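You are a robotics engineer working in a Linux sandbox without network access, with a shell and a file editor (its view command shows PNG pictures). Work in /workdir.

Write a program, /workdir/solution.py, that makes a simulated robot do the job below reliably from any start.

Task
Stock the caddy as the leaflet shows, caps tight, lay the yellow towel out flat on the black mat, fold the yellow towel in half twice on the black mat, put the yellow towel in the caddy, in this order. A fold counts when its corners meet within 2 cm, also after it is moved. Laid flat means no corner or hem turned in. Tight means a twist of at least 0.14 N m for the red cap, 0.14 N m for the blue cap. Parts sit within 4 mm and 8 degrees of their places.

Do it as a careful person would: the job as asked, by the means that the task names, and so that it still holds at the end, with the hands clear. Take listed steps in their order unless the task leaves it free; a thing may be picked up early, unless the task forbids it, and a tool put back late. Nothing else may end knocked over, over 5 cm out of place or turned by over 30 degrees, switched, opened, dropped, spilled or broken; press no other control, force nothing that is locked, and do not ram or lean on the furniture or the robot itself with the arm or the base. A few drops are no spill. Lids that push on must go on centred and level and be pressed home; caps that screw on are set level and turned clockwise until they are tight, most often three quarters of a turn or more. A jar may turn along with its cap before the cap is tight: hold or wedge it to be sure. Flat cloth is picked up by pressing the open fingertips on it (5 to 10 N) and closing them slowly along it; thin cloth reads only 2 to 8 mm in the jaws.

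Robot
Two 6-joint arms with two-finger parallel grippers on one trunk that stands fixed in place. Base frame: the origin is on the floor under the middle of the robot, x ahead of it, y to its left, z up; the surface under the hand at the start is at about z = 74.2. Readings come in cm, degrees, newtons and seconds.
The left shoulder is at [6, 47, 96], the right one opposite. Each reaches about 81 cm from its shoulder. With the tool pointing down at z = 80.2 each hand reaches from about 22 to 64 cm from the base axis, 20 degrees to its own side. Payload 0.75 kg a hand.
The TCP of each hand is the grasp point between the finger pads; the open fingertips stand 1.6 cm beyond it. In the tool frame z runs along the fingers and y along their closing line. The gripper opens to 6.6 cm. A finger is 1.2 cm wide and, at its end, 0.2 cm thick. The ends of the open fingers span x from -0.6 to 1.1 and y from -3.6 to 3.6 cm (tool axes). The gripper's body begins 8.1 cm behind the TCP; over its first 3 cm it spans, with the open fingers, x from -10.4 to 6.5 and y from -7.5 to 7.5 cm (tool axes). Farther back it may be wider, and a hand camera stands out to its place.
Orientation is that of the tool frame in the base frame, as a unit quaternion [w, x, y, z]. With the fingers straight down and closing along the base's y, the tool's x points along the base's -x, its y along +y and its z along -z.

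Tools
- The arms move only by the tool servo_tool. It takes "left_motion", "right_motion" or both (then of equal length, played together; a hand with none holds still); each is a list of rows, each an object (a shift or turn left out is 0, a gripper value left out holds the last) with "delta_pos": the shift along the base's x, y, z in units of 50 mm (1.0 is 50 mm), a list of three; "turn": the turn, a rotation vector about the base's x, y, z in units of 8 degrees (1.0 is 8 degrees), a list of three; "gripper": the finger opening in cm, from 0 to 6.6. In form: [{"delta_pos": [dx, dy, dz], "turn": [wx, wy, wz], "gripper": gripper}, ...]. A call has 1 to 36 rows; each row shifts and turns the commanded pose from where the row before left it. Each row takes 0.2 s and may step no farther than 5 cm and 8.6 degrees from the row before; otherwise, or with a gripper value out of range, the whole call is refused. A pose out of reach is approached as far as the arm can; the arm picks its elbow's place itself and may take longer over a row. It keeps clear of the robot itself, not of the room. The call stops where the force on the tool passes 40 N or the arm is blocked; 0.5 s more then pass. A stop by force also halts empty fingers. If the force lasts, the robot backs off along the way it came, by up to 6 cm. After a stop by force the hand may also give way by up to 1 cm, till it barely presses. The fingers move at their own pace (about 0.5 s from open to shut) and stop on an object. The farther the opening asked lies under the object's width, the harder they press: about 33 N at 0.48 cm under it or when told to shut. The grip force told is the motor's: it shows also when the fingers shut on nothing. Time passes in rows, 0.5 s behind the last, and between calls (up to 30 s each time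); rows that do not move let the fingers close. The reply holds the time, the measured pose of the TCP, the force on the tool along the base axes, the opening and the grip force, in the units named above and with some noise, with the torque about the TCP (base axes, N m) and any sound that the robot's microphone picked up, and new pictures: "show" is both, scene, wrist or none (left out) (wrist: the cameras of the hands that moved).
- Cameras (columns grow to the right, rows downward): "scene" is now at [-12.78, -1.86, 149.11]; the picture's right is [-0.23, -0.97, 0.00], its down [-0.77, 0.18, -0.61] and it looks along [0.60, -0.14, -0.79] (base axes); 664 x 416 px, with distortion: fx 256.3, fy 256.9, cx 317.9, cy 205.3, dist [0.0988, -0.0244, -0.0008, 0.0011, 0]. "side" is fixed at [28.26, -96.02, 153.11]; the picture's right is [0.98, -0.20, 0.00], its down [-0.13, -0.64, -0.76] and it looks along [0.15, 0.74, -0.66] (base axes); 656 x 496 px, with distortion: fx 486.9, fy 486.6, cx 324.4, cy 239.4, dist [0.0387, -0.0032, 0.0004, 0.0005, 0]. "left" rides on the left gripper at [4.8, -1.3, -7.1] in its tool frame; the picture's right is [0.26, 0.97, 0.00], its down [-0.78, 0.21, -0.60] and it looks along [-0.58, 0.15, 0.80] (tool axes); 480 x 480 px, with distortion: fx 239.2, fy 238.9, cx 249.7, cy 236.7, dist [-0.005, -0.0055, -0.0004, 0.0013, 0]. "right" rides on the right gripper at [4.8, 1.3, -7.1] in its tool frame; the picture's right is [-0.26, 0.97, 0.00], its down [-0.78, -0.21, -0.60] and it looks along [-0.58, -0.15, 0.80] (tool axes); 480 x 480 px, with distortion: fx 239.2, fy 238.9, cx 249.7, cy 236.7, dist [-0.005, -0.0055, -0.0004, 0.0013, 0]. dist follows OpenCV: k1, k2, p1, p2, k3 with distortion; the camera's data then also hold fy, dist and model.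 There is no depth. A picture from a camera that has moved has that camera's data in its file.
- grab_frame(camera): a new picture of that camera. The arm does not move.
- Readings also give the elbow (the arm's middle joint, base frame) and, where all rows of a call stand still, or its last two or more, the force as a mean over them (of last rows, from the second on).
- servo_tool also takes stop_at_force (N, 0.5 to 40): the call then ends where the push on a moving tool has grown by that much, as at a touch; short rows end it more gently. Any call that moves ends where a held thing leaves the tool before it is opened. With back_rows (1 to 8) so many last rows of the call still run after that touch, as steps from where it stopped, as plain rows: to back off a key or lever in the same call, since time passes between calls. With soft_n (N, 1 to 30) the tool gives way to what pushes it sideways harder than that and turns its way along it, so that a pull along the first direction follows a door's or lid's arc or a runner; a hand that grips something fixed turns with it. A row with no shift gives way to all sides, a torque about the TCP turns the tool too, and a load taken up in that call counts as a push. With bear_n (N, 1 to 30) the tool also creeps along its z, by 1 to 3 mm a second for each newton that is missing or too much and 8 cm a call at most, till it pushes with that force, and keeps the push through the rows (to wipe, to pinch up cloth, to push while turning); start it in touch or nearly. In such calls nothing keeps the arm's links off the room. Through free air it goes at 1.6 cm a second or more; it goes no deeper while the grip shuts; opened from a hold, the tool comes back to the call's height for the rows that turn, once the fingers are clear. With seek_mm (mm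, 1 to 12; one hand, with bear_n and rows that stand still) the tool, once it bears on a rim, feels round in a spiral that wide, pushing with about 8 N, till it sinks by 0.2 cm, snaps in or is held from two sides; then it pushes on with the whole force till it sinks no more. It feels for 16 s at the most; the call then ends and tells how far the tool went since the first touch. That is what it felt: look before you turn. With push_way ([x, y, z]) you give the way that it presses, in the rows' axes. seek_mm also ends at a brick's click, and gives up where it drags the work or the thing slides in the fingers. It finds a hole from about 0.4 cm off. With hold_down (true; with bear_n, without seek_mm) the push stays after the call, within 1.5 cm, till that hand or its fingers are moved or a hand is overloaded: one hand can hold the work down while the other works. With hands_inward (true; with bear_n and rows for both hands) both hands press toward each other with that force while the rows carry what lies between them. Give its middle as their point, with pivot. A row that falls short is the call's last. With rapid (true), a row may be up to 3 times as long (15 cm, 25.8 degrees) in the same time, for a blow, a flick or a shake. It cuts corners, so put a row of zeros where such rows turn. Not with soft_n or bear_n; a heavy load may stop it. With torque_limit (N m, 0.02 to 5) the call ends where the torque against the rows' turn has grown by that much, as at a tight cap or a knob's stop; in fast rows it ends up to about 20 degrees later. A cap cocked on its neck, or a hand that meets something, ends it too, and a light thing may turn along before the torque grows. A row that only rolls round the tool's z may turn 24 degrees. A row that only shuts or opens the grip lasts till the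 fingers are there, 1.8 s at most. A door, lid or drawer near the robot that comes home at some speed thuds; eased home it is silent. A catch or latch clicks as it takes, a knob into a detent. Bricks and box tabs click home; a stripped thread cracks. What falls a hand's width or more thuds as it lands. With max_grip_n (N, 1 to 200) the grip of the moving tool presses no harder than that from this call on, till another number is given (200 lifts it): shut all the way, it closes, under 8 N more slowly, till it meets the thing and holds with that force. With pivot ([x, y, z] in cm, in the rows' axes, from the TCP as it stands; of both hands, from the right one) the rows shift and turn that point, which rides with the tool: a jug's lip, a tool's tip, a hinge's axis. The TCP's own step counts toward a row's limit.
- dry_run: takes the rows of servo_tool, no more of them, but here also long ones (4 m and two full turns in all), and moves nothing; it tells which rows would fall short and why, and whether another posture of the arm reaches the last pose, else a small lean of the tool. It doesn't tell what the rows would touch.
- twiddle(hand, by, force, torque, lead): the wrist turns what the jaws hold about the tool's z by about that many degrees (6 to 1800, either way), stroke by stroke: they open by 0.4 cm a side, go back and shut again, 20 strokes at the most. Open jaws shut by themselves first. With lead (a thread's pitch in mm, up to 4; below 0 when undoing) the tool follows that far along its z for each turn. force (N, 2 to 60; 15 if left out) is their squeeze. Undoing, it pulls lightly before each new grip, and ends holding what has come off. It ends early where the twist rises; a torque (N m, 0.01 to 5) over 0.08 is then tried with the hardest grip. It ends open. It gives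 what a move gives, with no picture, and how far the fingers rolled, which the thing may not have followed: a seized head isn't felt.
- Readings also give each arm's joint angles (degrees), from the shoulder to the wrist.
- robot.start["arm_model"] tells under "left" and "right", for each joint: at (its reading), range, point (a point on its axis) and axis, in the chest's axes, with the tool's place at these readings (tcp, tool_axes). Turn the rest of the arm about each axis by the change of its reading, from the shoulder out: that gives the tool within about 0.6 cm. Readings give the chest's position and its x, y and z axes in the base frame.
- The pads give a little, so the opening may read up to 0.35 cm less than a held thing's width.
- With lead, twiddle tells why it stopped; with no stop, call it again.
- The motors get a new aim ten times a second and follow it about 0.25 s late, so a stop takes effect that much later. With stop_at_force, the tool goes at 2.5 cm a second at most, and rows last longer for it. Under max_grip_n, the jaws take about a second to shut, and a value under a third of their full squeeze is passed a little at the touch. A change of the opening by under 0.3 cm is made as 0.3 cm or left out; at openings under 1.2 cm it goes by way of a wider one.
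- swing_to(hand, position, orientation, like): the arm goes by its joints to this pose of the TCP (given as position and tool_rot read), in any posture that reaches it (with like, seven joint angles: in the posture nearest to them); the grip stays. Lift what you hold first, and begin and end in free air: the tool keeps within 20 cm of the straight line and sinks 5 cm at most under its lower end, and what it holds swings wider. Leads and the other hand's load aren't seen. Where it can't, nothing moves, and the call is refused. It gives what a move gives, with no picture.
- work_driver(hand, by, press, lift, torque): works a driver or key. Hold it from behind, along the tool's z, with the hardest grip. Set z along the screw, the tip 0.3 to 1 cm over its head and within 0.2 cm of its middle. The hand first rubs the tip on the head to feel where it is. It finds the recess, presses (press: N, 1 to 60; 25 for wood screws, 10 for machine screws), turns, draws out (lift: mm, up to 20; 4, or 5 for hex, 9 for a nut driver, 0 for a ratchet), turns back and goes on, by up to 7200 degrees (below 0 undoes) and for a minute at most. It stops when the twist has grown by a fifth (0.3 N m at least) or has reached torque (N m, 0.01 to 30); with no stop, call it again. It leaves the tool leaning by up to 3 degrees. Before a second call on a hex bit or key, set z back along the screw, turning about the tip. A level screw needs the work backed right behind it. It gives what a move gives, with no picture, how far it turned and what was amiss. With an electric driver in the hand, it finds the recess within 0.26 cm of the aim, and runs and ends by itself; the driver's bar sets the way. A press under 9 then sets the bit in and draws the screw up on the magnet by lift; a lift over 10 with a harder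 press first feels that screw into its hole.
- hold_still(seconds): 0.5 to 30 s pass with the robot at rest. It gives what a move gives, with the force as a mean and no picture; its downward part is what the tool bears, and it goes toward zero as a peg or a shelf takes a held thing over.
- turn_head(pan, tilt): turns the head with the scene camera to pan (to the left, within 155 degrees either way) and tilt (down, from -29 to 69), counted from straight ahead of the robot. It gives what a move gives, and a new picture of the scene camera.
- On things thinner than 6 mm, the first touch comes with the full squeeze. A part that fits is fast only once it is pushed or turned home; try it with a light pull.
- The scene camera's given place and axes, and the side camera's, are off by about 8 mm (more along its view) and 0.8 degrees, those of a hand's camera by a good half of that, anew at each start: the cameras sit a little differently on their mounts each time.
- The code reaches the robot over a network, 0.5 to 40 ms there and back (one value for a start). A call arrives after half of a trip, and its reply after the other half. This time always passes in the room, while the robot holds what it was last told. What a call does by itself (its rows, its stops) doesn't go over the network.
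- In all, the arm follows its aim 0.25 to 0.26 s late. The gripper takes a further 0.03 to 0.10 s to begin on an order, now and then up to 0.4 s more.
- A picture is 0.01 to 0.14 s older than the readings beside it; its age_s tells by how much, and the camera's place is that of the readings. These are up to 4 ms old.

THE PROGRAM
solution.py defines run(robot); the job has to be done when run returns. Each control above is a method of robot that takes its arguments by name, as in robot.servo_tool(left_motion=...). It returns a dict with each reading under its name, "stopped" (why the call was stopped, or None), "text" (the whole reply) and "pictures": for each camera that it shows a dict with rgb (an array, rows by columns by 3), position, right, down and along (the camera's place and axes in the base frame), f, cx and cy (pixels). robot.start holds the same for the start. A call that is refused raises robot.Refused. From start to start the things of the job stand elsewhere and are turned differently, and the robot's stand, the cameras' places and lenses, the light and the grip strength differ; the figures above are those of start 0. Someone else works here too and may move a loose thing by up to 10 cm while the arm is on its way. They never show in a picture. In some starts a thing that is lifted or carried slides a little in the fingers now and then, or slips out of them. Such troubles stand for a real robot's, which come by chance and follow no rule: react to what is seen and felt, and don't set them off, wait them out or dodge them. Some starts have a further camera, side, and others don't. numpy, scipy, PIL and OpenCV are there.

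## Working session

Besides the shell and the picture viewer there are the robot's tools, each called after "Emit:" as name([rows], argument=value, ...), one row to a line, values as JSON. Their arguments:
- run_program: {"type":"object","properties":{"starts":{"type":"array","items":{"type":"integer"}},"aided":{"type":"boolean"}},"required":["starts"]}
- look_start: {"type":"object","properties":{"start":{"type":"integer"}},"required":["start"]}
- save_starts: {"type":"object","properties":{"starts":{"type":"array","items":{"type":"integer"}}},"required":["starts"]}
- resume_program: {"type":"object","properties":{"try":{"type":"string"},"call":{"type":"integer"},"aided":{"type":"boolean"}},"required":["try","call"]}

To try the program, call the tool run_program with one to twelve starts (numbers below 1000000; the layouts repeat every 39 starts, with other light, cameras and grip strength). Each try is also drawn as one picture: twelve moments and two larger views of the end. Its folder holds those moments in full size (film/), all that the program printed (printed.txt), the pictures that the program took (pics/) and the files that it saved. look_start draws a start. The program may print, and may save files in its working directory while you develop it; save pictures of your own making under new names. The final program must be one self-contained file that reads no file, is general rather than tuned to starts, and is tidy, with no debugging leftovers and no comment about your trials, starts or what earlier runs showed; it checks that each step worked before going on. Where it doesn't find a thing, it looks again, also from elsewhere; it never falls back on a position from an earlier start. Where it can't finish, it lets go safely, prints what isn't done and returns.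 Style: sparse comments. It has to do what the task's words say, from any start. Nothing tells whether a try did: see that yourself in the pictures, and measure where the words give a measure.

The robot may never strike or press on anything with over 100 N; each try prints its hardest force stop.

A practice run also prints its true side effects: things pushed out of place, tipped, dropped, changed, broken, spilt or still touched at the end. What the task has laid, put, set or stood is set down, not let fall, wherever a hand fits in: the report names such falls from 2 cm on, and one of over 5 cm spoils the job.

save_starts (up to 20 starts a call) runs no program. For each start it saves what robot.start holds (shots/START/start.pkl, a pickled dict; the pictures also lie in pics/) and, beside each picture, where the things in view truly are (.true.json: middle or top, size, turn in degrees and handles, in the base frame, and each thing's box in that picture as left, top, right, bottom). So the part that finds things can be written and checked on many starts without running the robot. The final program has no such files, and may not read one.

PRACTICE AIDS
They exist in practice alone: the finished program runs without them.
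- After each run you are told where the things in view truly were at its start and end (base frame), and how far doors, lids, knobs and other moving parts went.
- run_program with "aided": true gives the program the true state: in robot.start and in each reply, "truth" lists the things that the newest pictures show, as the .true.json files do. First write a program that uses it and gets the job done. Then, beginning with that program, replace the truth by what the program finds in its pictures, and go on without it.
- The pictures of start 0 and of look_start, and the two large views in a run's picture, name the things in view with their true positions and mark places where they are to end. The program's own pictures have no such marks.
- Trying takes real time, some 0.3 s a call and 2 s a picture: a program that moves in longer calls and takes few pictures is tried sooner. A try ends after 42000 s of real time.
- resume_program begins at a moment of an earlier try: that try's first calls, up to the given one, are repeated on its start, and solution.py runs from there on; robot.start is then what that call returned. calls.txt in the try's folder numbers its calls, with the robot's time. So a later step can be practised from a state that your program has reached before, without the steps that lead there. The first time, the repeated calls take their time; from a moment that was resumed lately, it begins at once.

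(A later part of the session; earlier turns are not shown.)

```bash
cd /workdir; sed -n 285,515p src/50_cloth.py
```

```text
                paths[arm] += [self.holding(arm, start + (point - start) * k, was + (turn - was) * k)
                               for k in np.arange(1, count + 1) / count]
                self.held[arm] = point, turn
        self.rig.move(paths, step=4.9)
        note("led", *(fingertips(arm) for arm in ways), *(arm.width for arm in self.held))  #dbg
        if not all(NIPPED < arm.width < 1.4 for arm in self.held):
            raise Failure("the towel is not in the fingers")

    def release(self, *arms, at=None, rise=0.4, lift=7.0, opening=2.2):
        rig = self.rig
        goals = {arm: self.holding(arm, at_height((at or {}).get(arm, self.held[arm][0]), MAT_TOP + rise), self.held[arm][1])
                 for arm in arms}
        rig.descend(goals, 0.8, 0.0)
        if at:
            rig.settle(goals, 0.3, 2)
        for arm in arms: snap(rig, arm, "down")  #dbg
        rig.jaws(arms, *sorted({min(opening, 2.2), opening}))
        note("open", *(fingertips(arm) - goal.at(TIP) for arm, goal in goals.items()))  #dbg
        for arm in arms:
            del self.held[arm]
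        self.guide({arm: goal.at(TIP) + lift * UP for arm, goal in goals.items()})
        for arm in arms: snap(rig, arm, "freed")  #dbg

    def guide(self, points):
        """Takes empty fingertips to these points and keeps the way that they face."""
        self.rig.steer({arm: self.holding(arm, point, wrap(bearing(arm.pose.R[:, 1]) - 90 - arm.outward(point)))
                        for arm, point in points.items()}, step=2.0)

    def drop(self):
        """After a failure: whatever is still held is lowered onto the table and let go."""
        self.held = {arm: (fingertips(arm), turn) for arm, (_, turn) in self.held.items() if arm.width > NIPPED}
        with suppress(Failure):
            if any(point[2] > CLOTH + 9 for point, _ in self.held.values()):
                middle = np.mean([point for point, _ in self.held.values()], 0)
                spot = vec(np.clip(middle[0], self.near + 16, self.near + 24), np.clip(middle[1], self.mat.p[1] - 6, 20), 0)
                self.lead({arm: [(at_height(point, CLOTH + 46), None), (at_height(point + spot - middle, CLOTH + 46), None),
                                 (at_height(point + spot - middle, CLOTH + 3), None)] for arm, (point, _) in self.held.items()}, 4.0)
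        with suppress(Failure):
            if self.held:
                self.release(*self.held, rise=1.5)
        self.held = {}
        self.rig.jaws(self.rig.arms, 3.0)

    def trail(self, arm, hold):
        """Hangs the towel from one hand and draws it out across the table, so that a corner trails."""
        (point, turn), x = self.held[arm], self.near + 14
        start, yaw = vec(x, -14 * arm.side, CLOTH + 47), arm.outward(point) + turn - hold.way - 90 * arm.side
        self.lead({arm: [(0.75 * at_height(point, CLOTH + 26) + 0.25 * at_height(start, CLOTH + 26), None),
                         (start, yaw), (start, None)]}, 4.5)
        snap(self.rig, None, "hang")  #dbg
        self.lead({arm: [(vec(x, 8 * arm.side, CLOTH + 32), yaw), (vec(x, 31 * arm.side, CLOTH + 11), yaw)]})
        shape = self.glance()
        tail = shape.tip(90 * arm.side)
        note("kite", norm(fingertips(arm) - tail), tail, *shape.around(tail))  #dbg
        if norm(fingertips(arm) - tail) > 1.5 * TOWEL:
            raise Failure("the towel is not in the fingers")
        return shape, tail

    def beside(self, arm, shape, tail):
        """A hold on one of the edges that meet at the tail."""
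        count, options = len(shape.rim), []
        for step in (1, -1):
            rim = shape.rim[(np.linalg.norm(shape.rim - tail, axis=1).argmin() + step * np.arange(count)) % count]
            rim = rim[:(np.linalg.norm(rim - tail, axis=1) > 9.5).argmax() + 1]
            bend = abs(np.cross(unit(rim[-1] - rim[0]), rim - rim[0])[:, 2]).max()
            hold = Tuck(rim[-1], shape.around(rim[-1])[0], "edge", 1.3, 4.4)
            options.append((hold.standing(arm)[1] + 25 * bend - 2 * rim[-1][0], step, hold))
            note("beside", rim[-1], bend, options[-1][0])  #dbg
        return min(options)[2]

    def hang(self, start, way, length, body, square=True):
        """Lifts the towel by both hands and hangs it taut over `start`, across `way`; `square` turns the pads along it."""
        left, right = (self.held[arm][0] for arm in self.rig.arms)
        line, across, apart = bearing(left - right), wrap(way, 180) + 90, np.clip(span(left, right) - 1, CLOSEST, 27.5)
        swing, rise, ways = wrap(across - line), 0.375 * (left + right) + 0.25 * body, {}
        for arm, (point, turn) in self.held.items():
            yaw, outward = arm.outward(point) + turn, arm.outward(start + heading(across) * arm.side * apart / 2)
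            change = swing + square * wrap(line - yaw, 180)
            change -= 180 * np.sign(yaw + change - outward) * (abs(yaw + change - outward) > 175)
            note("hang", arm.name, turn, change - swing, swing, yaw + change - outward)  #dbg
            self.slants[arm] = 3 * (apart - 27.5) * arm.side * heading(across)
            ways[arm] = [(at_height(rise + (start - rise) * k, CLOTH + height) + heading(line + swing * k) * arm.side * apart / 2,
                          yaw + (0.2 + 0.8 * k) * change) for k, height in ((0, 15), (0.3, length), (0.65, length + 4), (1, length + 4))]
        self.lead(ways, 4.0)
        self.stretch(heading(across), TOWEL - 2.5 if square else TOWEL + 6)

    def stretch(self, across, limit):
        """Parts the hands till the towel holds them back, then eases off."""
        (left, right), lags = self.rig.arms, []
        for _ in range(14):
            self.rig.command({arm: [arm.aim.shifted(0.6 * arm.side * across)] for arm in self.held})
            lags.append((left.aim.p - left.read.p - right.aim.p + right.read.p) @ across)
            pull, apart = lags[-1] - min(lags), span(fingertips(left), fingertips(right))
            note("stretch", apart, lags[-1])  #dbg
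            if pull > 0.45 or apart > limit:
                break
        middle, apart = (self.held[left][0] + self.held[right][0]) / 2, max(apart - pull - 0.2, CLOSEST)
        self.lead({arm: [(middle + across * arm.side * apart / 2, None)] for arm in self.held})
        snap(self.rig, None, "hang")  #dbg

    def lay(self, start, way, length, drag):
        """Lays the hanging towel down from `start` along the bearing `way`, and draws it that way all the while."""
        middle = sum(point for point, _ in self.held.values()) / 2
        legs = [(length * k * (2 - k) + drag * k, max(length * (1 - k), 2)) for k in (0.02, 0.15, 0.3, 0.5, 0.7, 0.85, 1)]
        ways = {arm: [(at_height(point - middle + start + by * heading(way), CLOTH + height), arm.outward(point) + turn) for by, height in legs]
                for arm, (point, turn) in self.held.items()}
        self.lead(ways, 2.5)
        return {arm: stops[-1][0] for arm, stops in ways.items()}

    def lay_away(self, body):
        """Lays the towel away from the robot, which turns it over."""
        start = vec(self.near + 3, 0, CLOTH)
        self.hang(start, 0, TOWEL - 1, body)
        self.lay(start, 0, TOWEL - 1, min(6, 35 - start[0]))
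        self.release(*self.rig.arms, rise=0.9, lift=5)

    def lay_out(self, body, y):
        """Lays the towel toward the robot."""
        start = vec(min(self.near + TOWEL + 10.5, 69.5), y, CLOTH)
        self.hang(start, 180, TOWEL - 1, body)
        self.release(*self.rig.arms, at=self.lay(start, 180, TOWEL - 1, 6), rise=0.8, lift=5)

    def nearest(self, point):
        return min(self.rig.arms, key=lambda arm: span(point, arm.shoulder))

    def first_hold(self, shape):
        """A tip of the heap; or the middle of a folded towel, where only the top layer comes up."""
        stowed, options = self.bay and span(shape.closest(self.bay.p), self.bay.p) < 5, []
        if stowed or self.layered:
            point, self.layered = shape.closest(self.bay.p if stowed else shape.middle), False
            return self.nearest(point), Tuck(point + 0.7 * UP, self.nearest(point).outward(point), "heap", 0, 5.0)
        for point in shape.rim[::4]:
            arm, (way, angle) = self.nearest(point), shape.around(point)
            cost = angle + 6 * max(span(point, arm.shoulder) - 58, 0) + 60 * sum(span(point, other) < 3 for other in self.tried)
            options.append((cost - 4 * span(point, shape.middle), len(options), arm, point, way))
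        arm, point, way = min(options)[2:]
        self.tried.append(point)
        return arm, Tuck(point, way, "tip", 2.2, 4.4)

    def spread(self, shape):
        """Gets two neighbouring corners into the hands, and lays the towel open by them."""
        rig = self.rig
        arm, hold = self.first_hold(shape)
        for swaps in range(4):
            other = rig.arms[arm is rig.left]
            self.pinch({arm: hold})
            shape, tail = self.trail(arm, hold)
            if swaps and norm(fingertips(arm) - tail) > 42 - 3 * swaps:
                break
            self.lead({arm: [(vec(self.near + 14, 26 * arm.side, CLOTH + 2), None)]})
            self.release(arm)
            rig.park(arm)
            way = shape.around(tail)[0]
            hold = Hold(tail, way, yaw=way + 90 * other.side)
            arm = other if hold.standing(other)[1] < 70 else arm
        else:
            raise Failure("no corner of the towel is found")
        self.pinch({other: self.beside(other, shape, tail)})
        start, way = vec(self.near + 5, 7 * other.side, CLOTH), -12 * other.side
        self.hang(start, way, 0.8 * TOWEL, shape.middle, square=False)
        self.lay(start, way, 0.8 * TOWEL, 4)
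        self.release(other)
        rig.park(other)
        shape = self.glance()
        corner = shape.tip(way)
        note("second", corner, *shape.around(corner), norm(corner - fingertips(arm)))  #dbg
        if not CLOSEST < norm(corner - fingertips(arm)) < TOWEL + 5:
            raise Failure("the towel doesn't open")
        way = shape.around(corner)[0]
        self.pinch({other: Hold(corner, way, yaw=way - 90 * other.side)})
        self.lay_away(shape.middle)

    def hems(self, corners, ahead, yaws):
        return {arm: Hold(corner, ahead - 45 * arm.side, "square", ahead, 2.2, 1.2 * heading(ahead - 90 * arm.side), ahead + yaw)
                for arm, corner, yaw in zip(self.rig.arms, (corners[3], corners[0]), yaws)}

    def on_mat(self, corners):
        return all((abs(self.mat.local(corner)[:2]) < vec(*MAT_SIZE) / 2 + 0.4).all() for corner in corners)

    def inspect(self, corners):
        """For each hand's (corner, bearing into the cloth): where the corner belongs, and the cloth's nearest point."""
        self.rig.travel({arm: arm.facing(corner + 3 * heading(way), 0, 30 * arm.side, vec(1, 0, 15))
                         for arm, (corner, way) in corners.items()}, 88, grip=WIDE_OPEN)
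        found = {}
        for arm, (corner, way) in corners.items():
            shape = spot_towel(self.rig.look(arm), Chart(corner - 13, corner + 13, 0.1))
            if shape is None:
                raise Failure("the towel is not where it was")
            ideal = shape.squared(corner, way, 5.5)
            nearest = shape.rim[np.linalg.norm(shape.rim - ideal, axis=1).argmin()]
            found[arm] = ideal, nearest if (nearest - ideal) @ heading(way) > 0 else ideal
            note("inspect", arm.name, ideal, span(*found[arm]), shape.around(shape.tip(way, ideal), 2.5)[1], towel())  #dbg
        return found

    def tidy(self, corners, ahead):
        """Wipes out the corners that are turned in; gives by how much the far ones and the near ones still are."""
        worst = []
        for pair in ((2, 1), (3, 0)):
            ways = {arm: ahead + 45 + 90 * k for arm, k in zip(self.rig.arms, pair)}
            found, strokes = self.inspect({arm: (corners[k], ways[arm]) for arm, k in zip(ways, pair)}), {}
            for arm, (ideal, nearest) in found.items():
                gap, way = span(ideal, nearest), ways[arm] + 180
                stroke = Stroke(ideal, way + np.clip(wrap(bearing(ideal - nearest) - way), -20, 20), max(2 * gap + 1.2, 3.5))
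                if 0.8 < gap < 4 and stroke.pose(arm):
                    strokes[arm] = stroke
            if strokes:
                self.iron(strokes)
                found.update(self.inspect({arm: (stroke.corner, ways[arm]) for arm, stroke in strokes.items()}))
            worst.append(max(span(*points) for points in found.values()))
        return worst

    def unhem(self, corners, ahead, sides):
        """Wipes outward at both ends of the side hems, of which one lies turned in."""
        for corner, length, inward, outward in zip(corners, sides[[0, 2, 2, 0]], (0, 180, 180, 0), (-90, -90, 90, 90)):
            stroke = Stroke(corner + 2.2 * heading(ahead + inward), ahead + outward, min(TOWEL + 1.5 - length, 6.5))
            able = [arm for arm in self.rig.arms if stroke.pose(arm)]
            if able and length < TOWEL - 2:
                arm = min(able, key=lambda one: span(corner, one.shoulder))
                self.iron({arm: stroke})
                self.rig.park(arm)

    def state(self):
        shape = self.survey()
        corners, ahead = shape.corners()
        sides = vec(*(span(corners[k - 1], corners[k]) for k in range(4)))
        note("state", shape.area, ahead, sides, shape.stray(corners), self.on_mat(corners), clock(), *(corner[:2] for corner in corners))  #dbg
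        return shape, corners, ahead, sides

    def flatten(self):
        """Gives the corners and the bearing of the towel, once it lies flat on the mat."""
        lays, y = 0, np.clip(-8, self.mat.p[1] - 3, self.mat.p[1] + 3)
```

```bash
cd /workdir; cat src/10_base.py; cat src/30_rig.py
```

```text
"""Stocks the caddy, then lays out, folds and stows the towel. Centimetres, degrees, newtons."""
import math
from collections import namedtuple
from contextlib import suppress
from itertools import product

import cv2
import numpy as np
from scipy.ndimage import map_coordinates
from scipy.optimize import least_squares
from scipy.spatial.transform import Rotation

TABLE, MAT_TOP, CADDY_TOP, CADDY_FLOOR = 74.0, 74.2, 77.65, 74.4
MAT_SIZE = (42.0, 44.0)
RING_INNER, RING_OUTER, RING_SPACING, RINGS_TO_BAY = 2.514, 3.175, 11.58, 14.47
BOTTLE_RADIUS, NECK_RADIUS, MOUTH_RADIUS = 2.4, 1.7, 1.45
BOTTLE_HEIGHT, SHOULDER_HEIGHT, LABEL_HEIGHT = 8.6, 6.3, 5.85
CAP_RADIUS, CAP_HEIGHT = 2.1, 1.6
COLOURS = ("red", "blue")

UPPER_ARM, FOREARM, HAND, UPPER_ARM_BEND = 30.58, 30.0, 19.97, 11.25
FULL_REACH, WIDE_OPEN = 79.0, 6.6
JOINT_SLACK = np.array([0.15, 0.9, 0.6, 0.0, 0.3, 0.1])
UP = np.array([0.0, 0.0, 1.0])
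DOWN = [0, 0, -1]
TIP = np.array([0.3, 0.0, 1.6])
# One finger's outline as its camera sees it: tool frame, y counted from the pad.
FINGER = np.array([[1.264, 1.41, -1.0], [0.827, 0.016, 1.6], [-0.211, 0.0, 1.6], [-1.109, 0.24, -1.0]])
# The gripper's body and rail (tool frame), and the edge (x, z) of the robot's platform that they must stay clear of.
BODY = np.array([[x, y, z] for x, z in ((-10.4, -8.1), (6.5, -8.1), (0, -5.1)) for y in (-7.5, 7.5)])
PLATFORM = (19.0, 82.0)


class Failure(Exception):
    """A step did not work."""


# ---------------------------------------------------------------- geometry

def vec(*values):
    return np.array(values, float)


def norm(v):
    return float(np.linalg.norm(v))


def unit(v):
    return np.asarray(v, float) / max(norm(v), 1e-9)


def at_height(point, z):
    return vec(point[0], point[1], z)


def span(a, b):
    return math.hypot(a[0] - b[0], a[1] - b[1])


def heading(angle):
    return vec(math.cos(math.radians(angle)), math.sin(math.radians(angle)), 0)


def bearing(v):
    return math.degrees(math.atan2(v[1], v[0]))


def wrap(angle, period=360.0):
    return (angle + period / 2) % period - period / 2


def rot(x, y, z):
    return Rotation.from_rotvec([x, y, z], degrees=True).as_matrix()


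def rotvec(matrix):
    return Rotation.from_matrix(matrix).as_rotvec(degrees=True)


def ramp(value, low, high):
    return np.clip((value - low) / (high - low), 0, 1)


def tool(yaw, lean=0.0):
    """Fingers down, their tips swung out by `lean` toward `yaw`; they close across that way."""
    return rot(0, 0, yaw) @ rot(0, -lean, 0) @ np.diag([-1.0, 1.0, -1.0])


def circle(radius, z=0.0, count=48):
    a = np.linspace(0, 2 * np.pi, count, endpoint=False)
    return np.column_stack([radius * np.cos(a), radius * np.sin(a), np.full(count, z)])


def line(a, b, count, margin=0.04):
    return np.asarray(a, float) + np.subtract(b, a) * np.linspace(margin, 1 - margin, count)[:, None]


class Pose(namedtuple("Pose", "p R")):
    def at(self, local):
        return self.p + np.asarray(local) @ self.R.T

    def local(self, point):
        return (np.asarray(point) - self.p) @ self.R

    def carry(self, other):
        return Pose(self.at(other.p), self.R @ other.R)

    def relative(self, other):
        return Pose(self.local(other.p), self.R.T @ other.R)

    def shifted(self, shift):
        return Pose(self.p + shift, self.R)

    def raised(self, rise):
        return self.shifted(rise * UP)

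    def nudged(self, change):
        return Pose(self.p + change[:3], rot(*change[3:]) @ self.R)

    def to(self, other):
        return np.r_[other.p - self.p, rotvec(other.R @ self.R.T)]


def placing(local, point, R):
    """The pose with axes R that brings its own point `local` to `point`."""
    return Pose(point - R @ local, R)


def upright(point, yaw=0.0):
    return Pose(np.asarray(point, float), rot(0, 0, yaw))


# ---------------------------------------------------------------- the robot

def camera_pose(picture):
    axes = np.column_stack([picture["right"], picture["down"], picture["along"]])
    return Pose(vec(*picture["position"]), Rotation.from_matrix(axes).as_matrix())


class Arm:
    """`read` and `aim` are poses as the motors count them; all others are true poses."""

    def __init__(self, name, side):
        self.name, self.side, self.shoulder = name, side, vec(6, 47 * side, 96)
        self.offsets, self.drift = np.zeros(6), np.zeros(6)
        self.mount = self.cast = self.read = self.aim = self.width = None
        self.parked = Pose(vec(22, 54 * side, 106), tool(15 * side))

    def joints(self, pose):
        wrist = pose.p - HAND * pose.R[:, 2] - self.shoulder
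        d = min(norm(wrist), UPPER_ARM + FOREARM - 1e-6)
        inner = math.degrees(math.acos((UPPER_ARM ** 2 + d * d - FOREARM ** 2) / (2 * UPPER_ARM * d)))
        bend = math.degrees(math.acos((d * d - UPPER_ARM ** 2 - FOREARM ** 2) / (2 * UPPER_ARM * FOREARM)))
        upper = math.degrees(math.atan2(math.hypot(*wrist[:2]), wrist[2])) - inner
        hand = (rot(0, 0, bearing(wrist)) @ rot(0, upper + bend, 0)).T @ pose.R
        roll, pitch = bearing(hand[:, 2]), math.degrees(math.acos(np.clip(hand[2, 2], -1, 1)))
        if abs(roll) > 90:
            roll, pitch = wrap(roll + 180), -pitch
        twist = bearing(((rot(0, 0, roll) @ rot(0, pitch, 0)).T @ hand)[:, 0])
        return vec(bearing(wrist), upper - UPPER_ARM_BEND, bend + UPPER_ARM_BEND, roll, pitch, twist)

    def forward(self, q):
        upper, fore = (rot(0, 0, q[0]) @ rot(0, angle, 0) for angle in (q[1] + UPPER_ARM_BEND, q[1] + q[2]))
        R = fore @ rot(0, 0, q[3]) @ rot(0, q[4], 0) @ rot(0, 0, q[5])
        return Pose(self.shoulder + UPPER_ARM * upper[:, 2] + FOREARM * fore[:, 2] + HAND * R[:, 2], R)

    @property
    def pose(self):
        return self.forward(self.joints(self.read) + self.offsets)

    def reaches(self, pose):
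        q, clear = self.joints(pose), not (pose.at(BODY)[:, [0, 2]] < PLATFORM).all(1).any()
        return clear and -95 < q[1] < 66 and 32 < q[2] < 165 and 12 < q[4] < 120 and abs(q[5]) < 165

    def outward(self, point):
        return bearing(point - self.shoulder)

    def facing(self, point, lean=0.0, turn=0.0, local=0 * TIP, slant=0 * UP):
        """The pose with `local` at `point` and the lean nearest to `lean` that is in reach."""
        way = self.outward(point)
        for angle in lean + np.array(sorted(range(-16, 96, 2), key=abs)):
            tilt = slant + angle * heading(way)
            pose = placing(local, point, rot(*np.cross(tilt, UP)) @ tool(way + turn))
            if self.reaches(pose):
                return pose
        raise Failure(f"the {self.name} hand can't reach that far")

    def standing(self, point, yaw, best=6, into=0.0, dip=0.0):
        """The pose with both fingertips at `point` that faces as nearly `yaw` as the reach allows, and its cost.

        It is tilted by `dip`, so that the finger toward the bearing `into` stands higher than the other."""
        options = [(abs(wrap(turn, 180)) + 0.8 * abs(lean - best) + 20 * (abs(turn) > 90), turn, lean)
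                   for turn in range(-180, 180, 10) for lean in range(-30, 37, 3)
                   if abs(wrap(yaw + turn - self.outward(point))) < 150]
        for cost, turn, lean in sorted(options):
            pose = placing(TIP, point, rot(*dip * heading(into - 90)) @ tool(yaw + turn, lean))
            if self.reaches(pose) and self.reaches(pose.raised(7)):
                return pose, cost
        return None, math.inf


class Rig:
    def __init__(self, robot):
        self.robot = robot
        self.arms = self.left, self.right = Arm("left", 1), Arm("right", -1)
        self.scene_error, self.scene_cast = np.zeros(6), None
        self.note(robot.start)
        for arm in self.arms:
            arm.aim = arm.read

    def note(self, reply):
        for arm in self.arms:
            w, x, y, z = reply[arm.name + "_tool_rot"]
            arm.read = Pose(vec(*reply[arm.name + "_position"]), Rotation.from_quat([x, y, z, w]).as_matrix())
            arm.width = reply[arm.name + "_grip_width"]
        return reply

    def play(self, rows, **options):
        count = len(next(iter(rows.values())))
        for first in range(0, count, 36):
            motions = {arm.name + "_motion": rows[arm][first:first + 36] for arm in rows}
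            reply = self.note(self.robot.servo_tool(**motions, **options))
            LOG[-1]["aim"] = {arm.name: tuple(arm.aim) for arm in self.arms}  #dbg
            if reply["stopped"]:
                break
        for arm in rows:
            if reply["stopped"] or f"{arm.name} hand out of reach" in reply["text"]:
                note("RESYNC", arm.name, reply["stopped"] or [s for s in reply["text"].split("\n") if "out of reach" in s])  #dbg
                arm.aim = arm.read
            elif "bear_n" in options:
                arm.aim = Pose(at_height(arm.aim.p, arm.read.p[2]), arm.aim.R)
        return reply

    def command(self, paths, step=4.5, grip=None, **options):
        """Takes the arms, in step with each other, through poses as the motors count them."""
        rows = {arm: [] for arm in paths}
        for goals in zip(*paths.values()):
            legs = [(goal.p - arm.aim.p, rotvec(goal.R @ arm.aim.R.T)) for arm, goal in zip(paths, goals)]
            sweep = 24.0 if options.get("rapid") else 8.4
            count = max(max(1, math.ceil(norm(shift) / step), math.ceil(norm(turn) / sweep)) for shift, turn in legs)
            for arm, goal, (shift, turn) in zip(paths, goals, legs):
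                row = {"delta_pos": (shift / count / 5).tolist(), "turn": (turn / count / 8).tolist()}
                if grip is not None:
                    row["gripper"] = grip
                rows[arm] += [row] * count
                way = arm.joints(goal) - arm.joints(arm.aim)
                arm.aim, arm.drift = goal, np.clip(arm.drift + way / (JOINT_SLACK + 0.01), -1, 1)
        reply = self.play(rows, **options)
        if reply["stopped"] and not {"bear_n", "torque_limit", "stop_at_force"} & set(options):
            raise Failure(reply["stopped"])
        return reply

    def move(self, paths, **options):
        return self.command({arm: [arm.forward(arm.joints(pose) - arm.offsets) for pose in path]
                             for arm, path in paths.items()}, **options)

    def steer(self, goals, **options):
        """Moves each joint by what is left of its way, and by its slack where it turns round."""
        aims = {}
        for arm, goal in goals.items():
            way = arm.joints(goal) - arm.offsets - arm.joints(arm.read)
            slack = JOINT_SLACK * (np.sign(way) - arm.drift) * 0.6 * (abs(way) > 0.15)
            aims[arm] = [arm.forward(arm.joints(arm.aim) + way + slack)]
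        return self.command(aims, **options)

    def descend(self, goals, *rises):
        for rise in rises:
            if rise == rises[-1] or any(arm.pose.p[2] > goal.p[2] + rise + 0.2 for arm, goal in goals.items()):
                self.steer({arm: goal.raised(rise) for arm, goal in goals.items()}, step=2.0)

    def settle(self, goals, tolerance, tries=3):
        for _ in range(tries):
            if max(norm(goal.p - arm.pose.p) for arm, goal in goals.items()) > tolerance:
                self.steer(goals)

    def travel(self, goals, height, **options):
        """Up, across at no less than `height`, and down."""
        paths = {}
        for arm, goal in goals.items():
            start, end = (pose.raised(max(height - pose.p[2], 0)) for pose in (arm.pose, goal))
            start, end = (pose if arm.reaches(pose) else arm.facing(pose.p) for pose in (start, end))
            middle = Pose((start.p + end.p) / 2, arm.forward((arm.joints(start) + arm.joints(end)) / 2).R)
            paths[arm] = [start, middle, end, goal, goal]
        self.move(paths, **options)
        for arm in goals:
            arm.aim = arm.aim.nudged(0.5 * arm.aim.to(arm.read))

    def jaws(self, arms, *widths, **options):
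        return self.play({arm: [{"gripper": float(width)} for width in widths] for arm in arms}, **options)

    def press(self, arms, force, rows, **options):
        return self.play({arm: [{"delta_pos": [0, 0, 0]}] * rows for arm in arms}, bear_n=force, push_way=DOWN, **options)

    def park(self, *arms, **options):
        goals = {arm: arm.parked for arm in arms if norm(arm.pose.p - arm.parked.p) > 4}
        if goals:
            self.travel(goals, 96, **options)

    def picture(self, camera):
        return self.robot.grab_frame(camera=camera)["pictures"][camera]

    def look(self, arm, hide_fingers=True):
        view = View(self.picture(arm.name), arm.pose.carry(arm.mount), arm.cast)
        if hide_fingers:
            view.hide_fingers(arm.pose, arm.width)
        return view

    def overview(self):
        picture = self.picture("scene")
        return View(picture, camera_pose(picture).nudged(self.scene_error), self.scene_cast)

    def search(self, find, name):
        """Looks over the worktop from the head, then from the hands, till find(view) gives something."""
        self.park(*self.arms)
        found = find(self.overview())
        for arm, y in ((self.left, 30), (self.left, 8), (self.right, -18), (self.right, -48)):
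            if found is None:
                self.travel({arm: arm.facing(vec(40, y, 106))}, 96)
                found = find(self.look(arm))
                self.park(arm)
        if found is None:
            raise Failure(f"the {name} is not in sight")
        return found

    def calibrate(self):
        """Finds the mat, and from its edges how far the joints and the cameras are off."""
        self.move({arm: [arm.pose.raised(8), arm.parked] for arm in self.arms}, grip=WIDE_OPEN)
        for pan, tilt in ((-25, 40), (15, 40), (-6, 48))[::-1]:
            picture = self.note(self.robot.turn_head(pan=pan, tilt=tilt))["pictures"]["scene"]
            self.scene_cast = colour_cast(picture["rgb"])
            scene = View(picture, camera_pose(picture), self.scene_cast)
            mat = spot_mat(scene)
            if mat:
                break
        else:
            raise Failure("the black mat is not in sight")
        shots = [shot for arm in self.arms for shot in self.shots_of_mat(arm, mat)]

        def model(x):
            placed = upright(mat.p + vec(x[0], x[1], 0), x[2])
            edges = mat_edges(scene, placed, scene.pose.nudged(x[3:9]))
            for arm, q, view in shots:
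                offsets = x[9:15] if arm is self.left else x[15:21]
                edges += mat_edges(view, placed, arm.forward(q + offsets).carry(arm.mount))
            return edges

        spread = [2, 2, 1.5] + [0.9] * 6 + [0.7, 1, 1, 1.5, 1.5, 4] * 2
        x, quality = fit_edges(model, spread, (40, 30, 20, 12, 7, 4, 3))
        note("cal", x, quality, mat.p + vec(x[0], x[1], 0) - truth("black mat", "top"))  #dbg
        self.scene_error, self.left.offsets, self.right.offsets = x[3:9], x[9:15], x[15:21]
        return upright(mat.p + vec(x[0], x[1], 0), x[2])

    def shots_of_mat(self, arm, mat):
        taken = []
        for swing, turn, z in ((-8, 20, 101), (10, -20, 95), (0, 0, 90)):
            way = heading(arm.outward(mat.p) + swing * arm.side)
            point = at_height(arm.shoulder + way * min(span(mat.p, arm.shoulder) - 8, 50), z)
            self.travel({arm: arm.facing(point, -8, turn * arm.side)}, 96)
            taken.append((arm.read, self.picture(arm.name)))
        self.park(arm)
        read, picture = taken[0]
        rgb = np.mean([shot["rgb"] for _, shot in taken], 0).astype(np.uint8)
        arm.cast = colour_cast(np.vstack([shot["rgb"] for _, shot in taken]))
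        arm.mount = fit_mount(View({**picture, "rgb": rgb}, read.relative(camera_pose(picture)), arm.cast), arm.width)
        note("mount", arm.name, arm.mount.p)  #dbg
        shots = []
        for read, picture in taken:
            view = View(picture, read.carry(arm.mount), arm.cast)
            view.hide_fingers(read, arm.width)
            shots.append((arm, arm.joints(read), view))
        return shots
```

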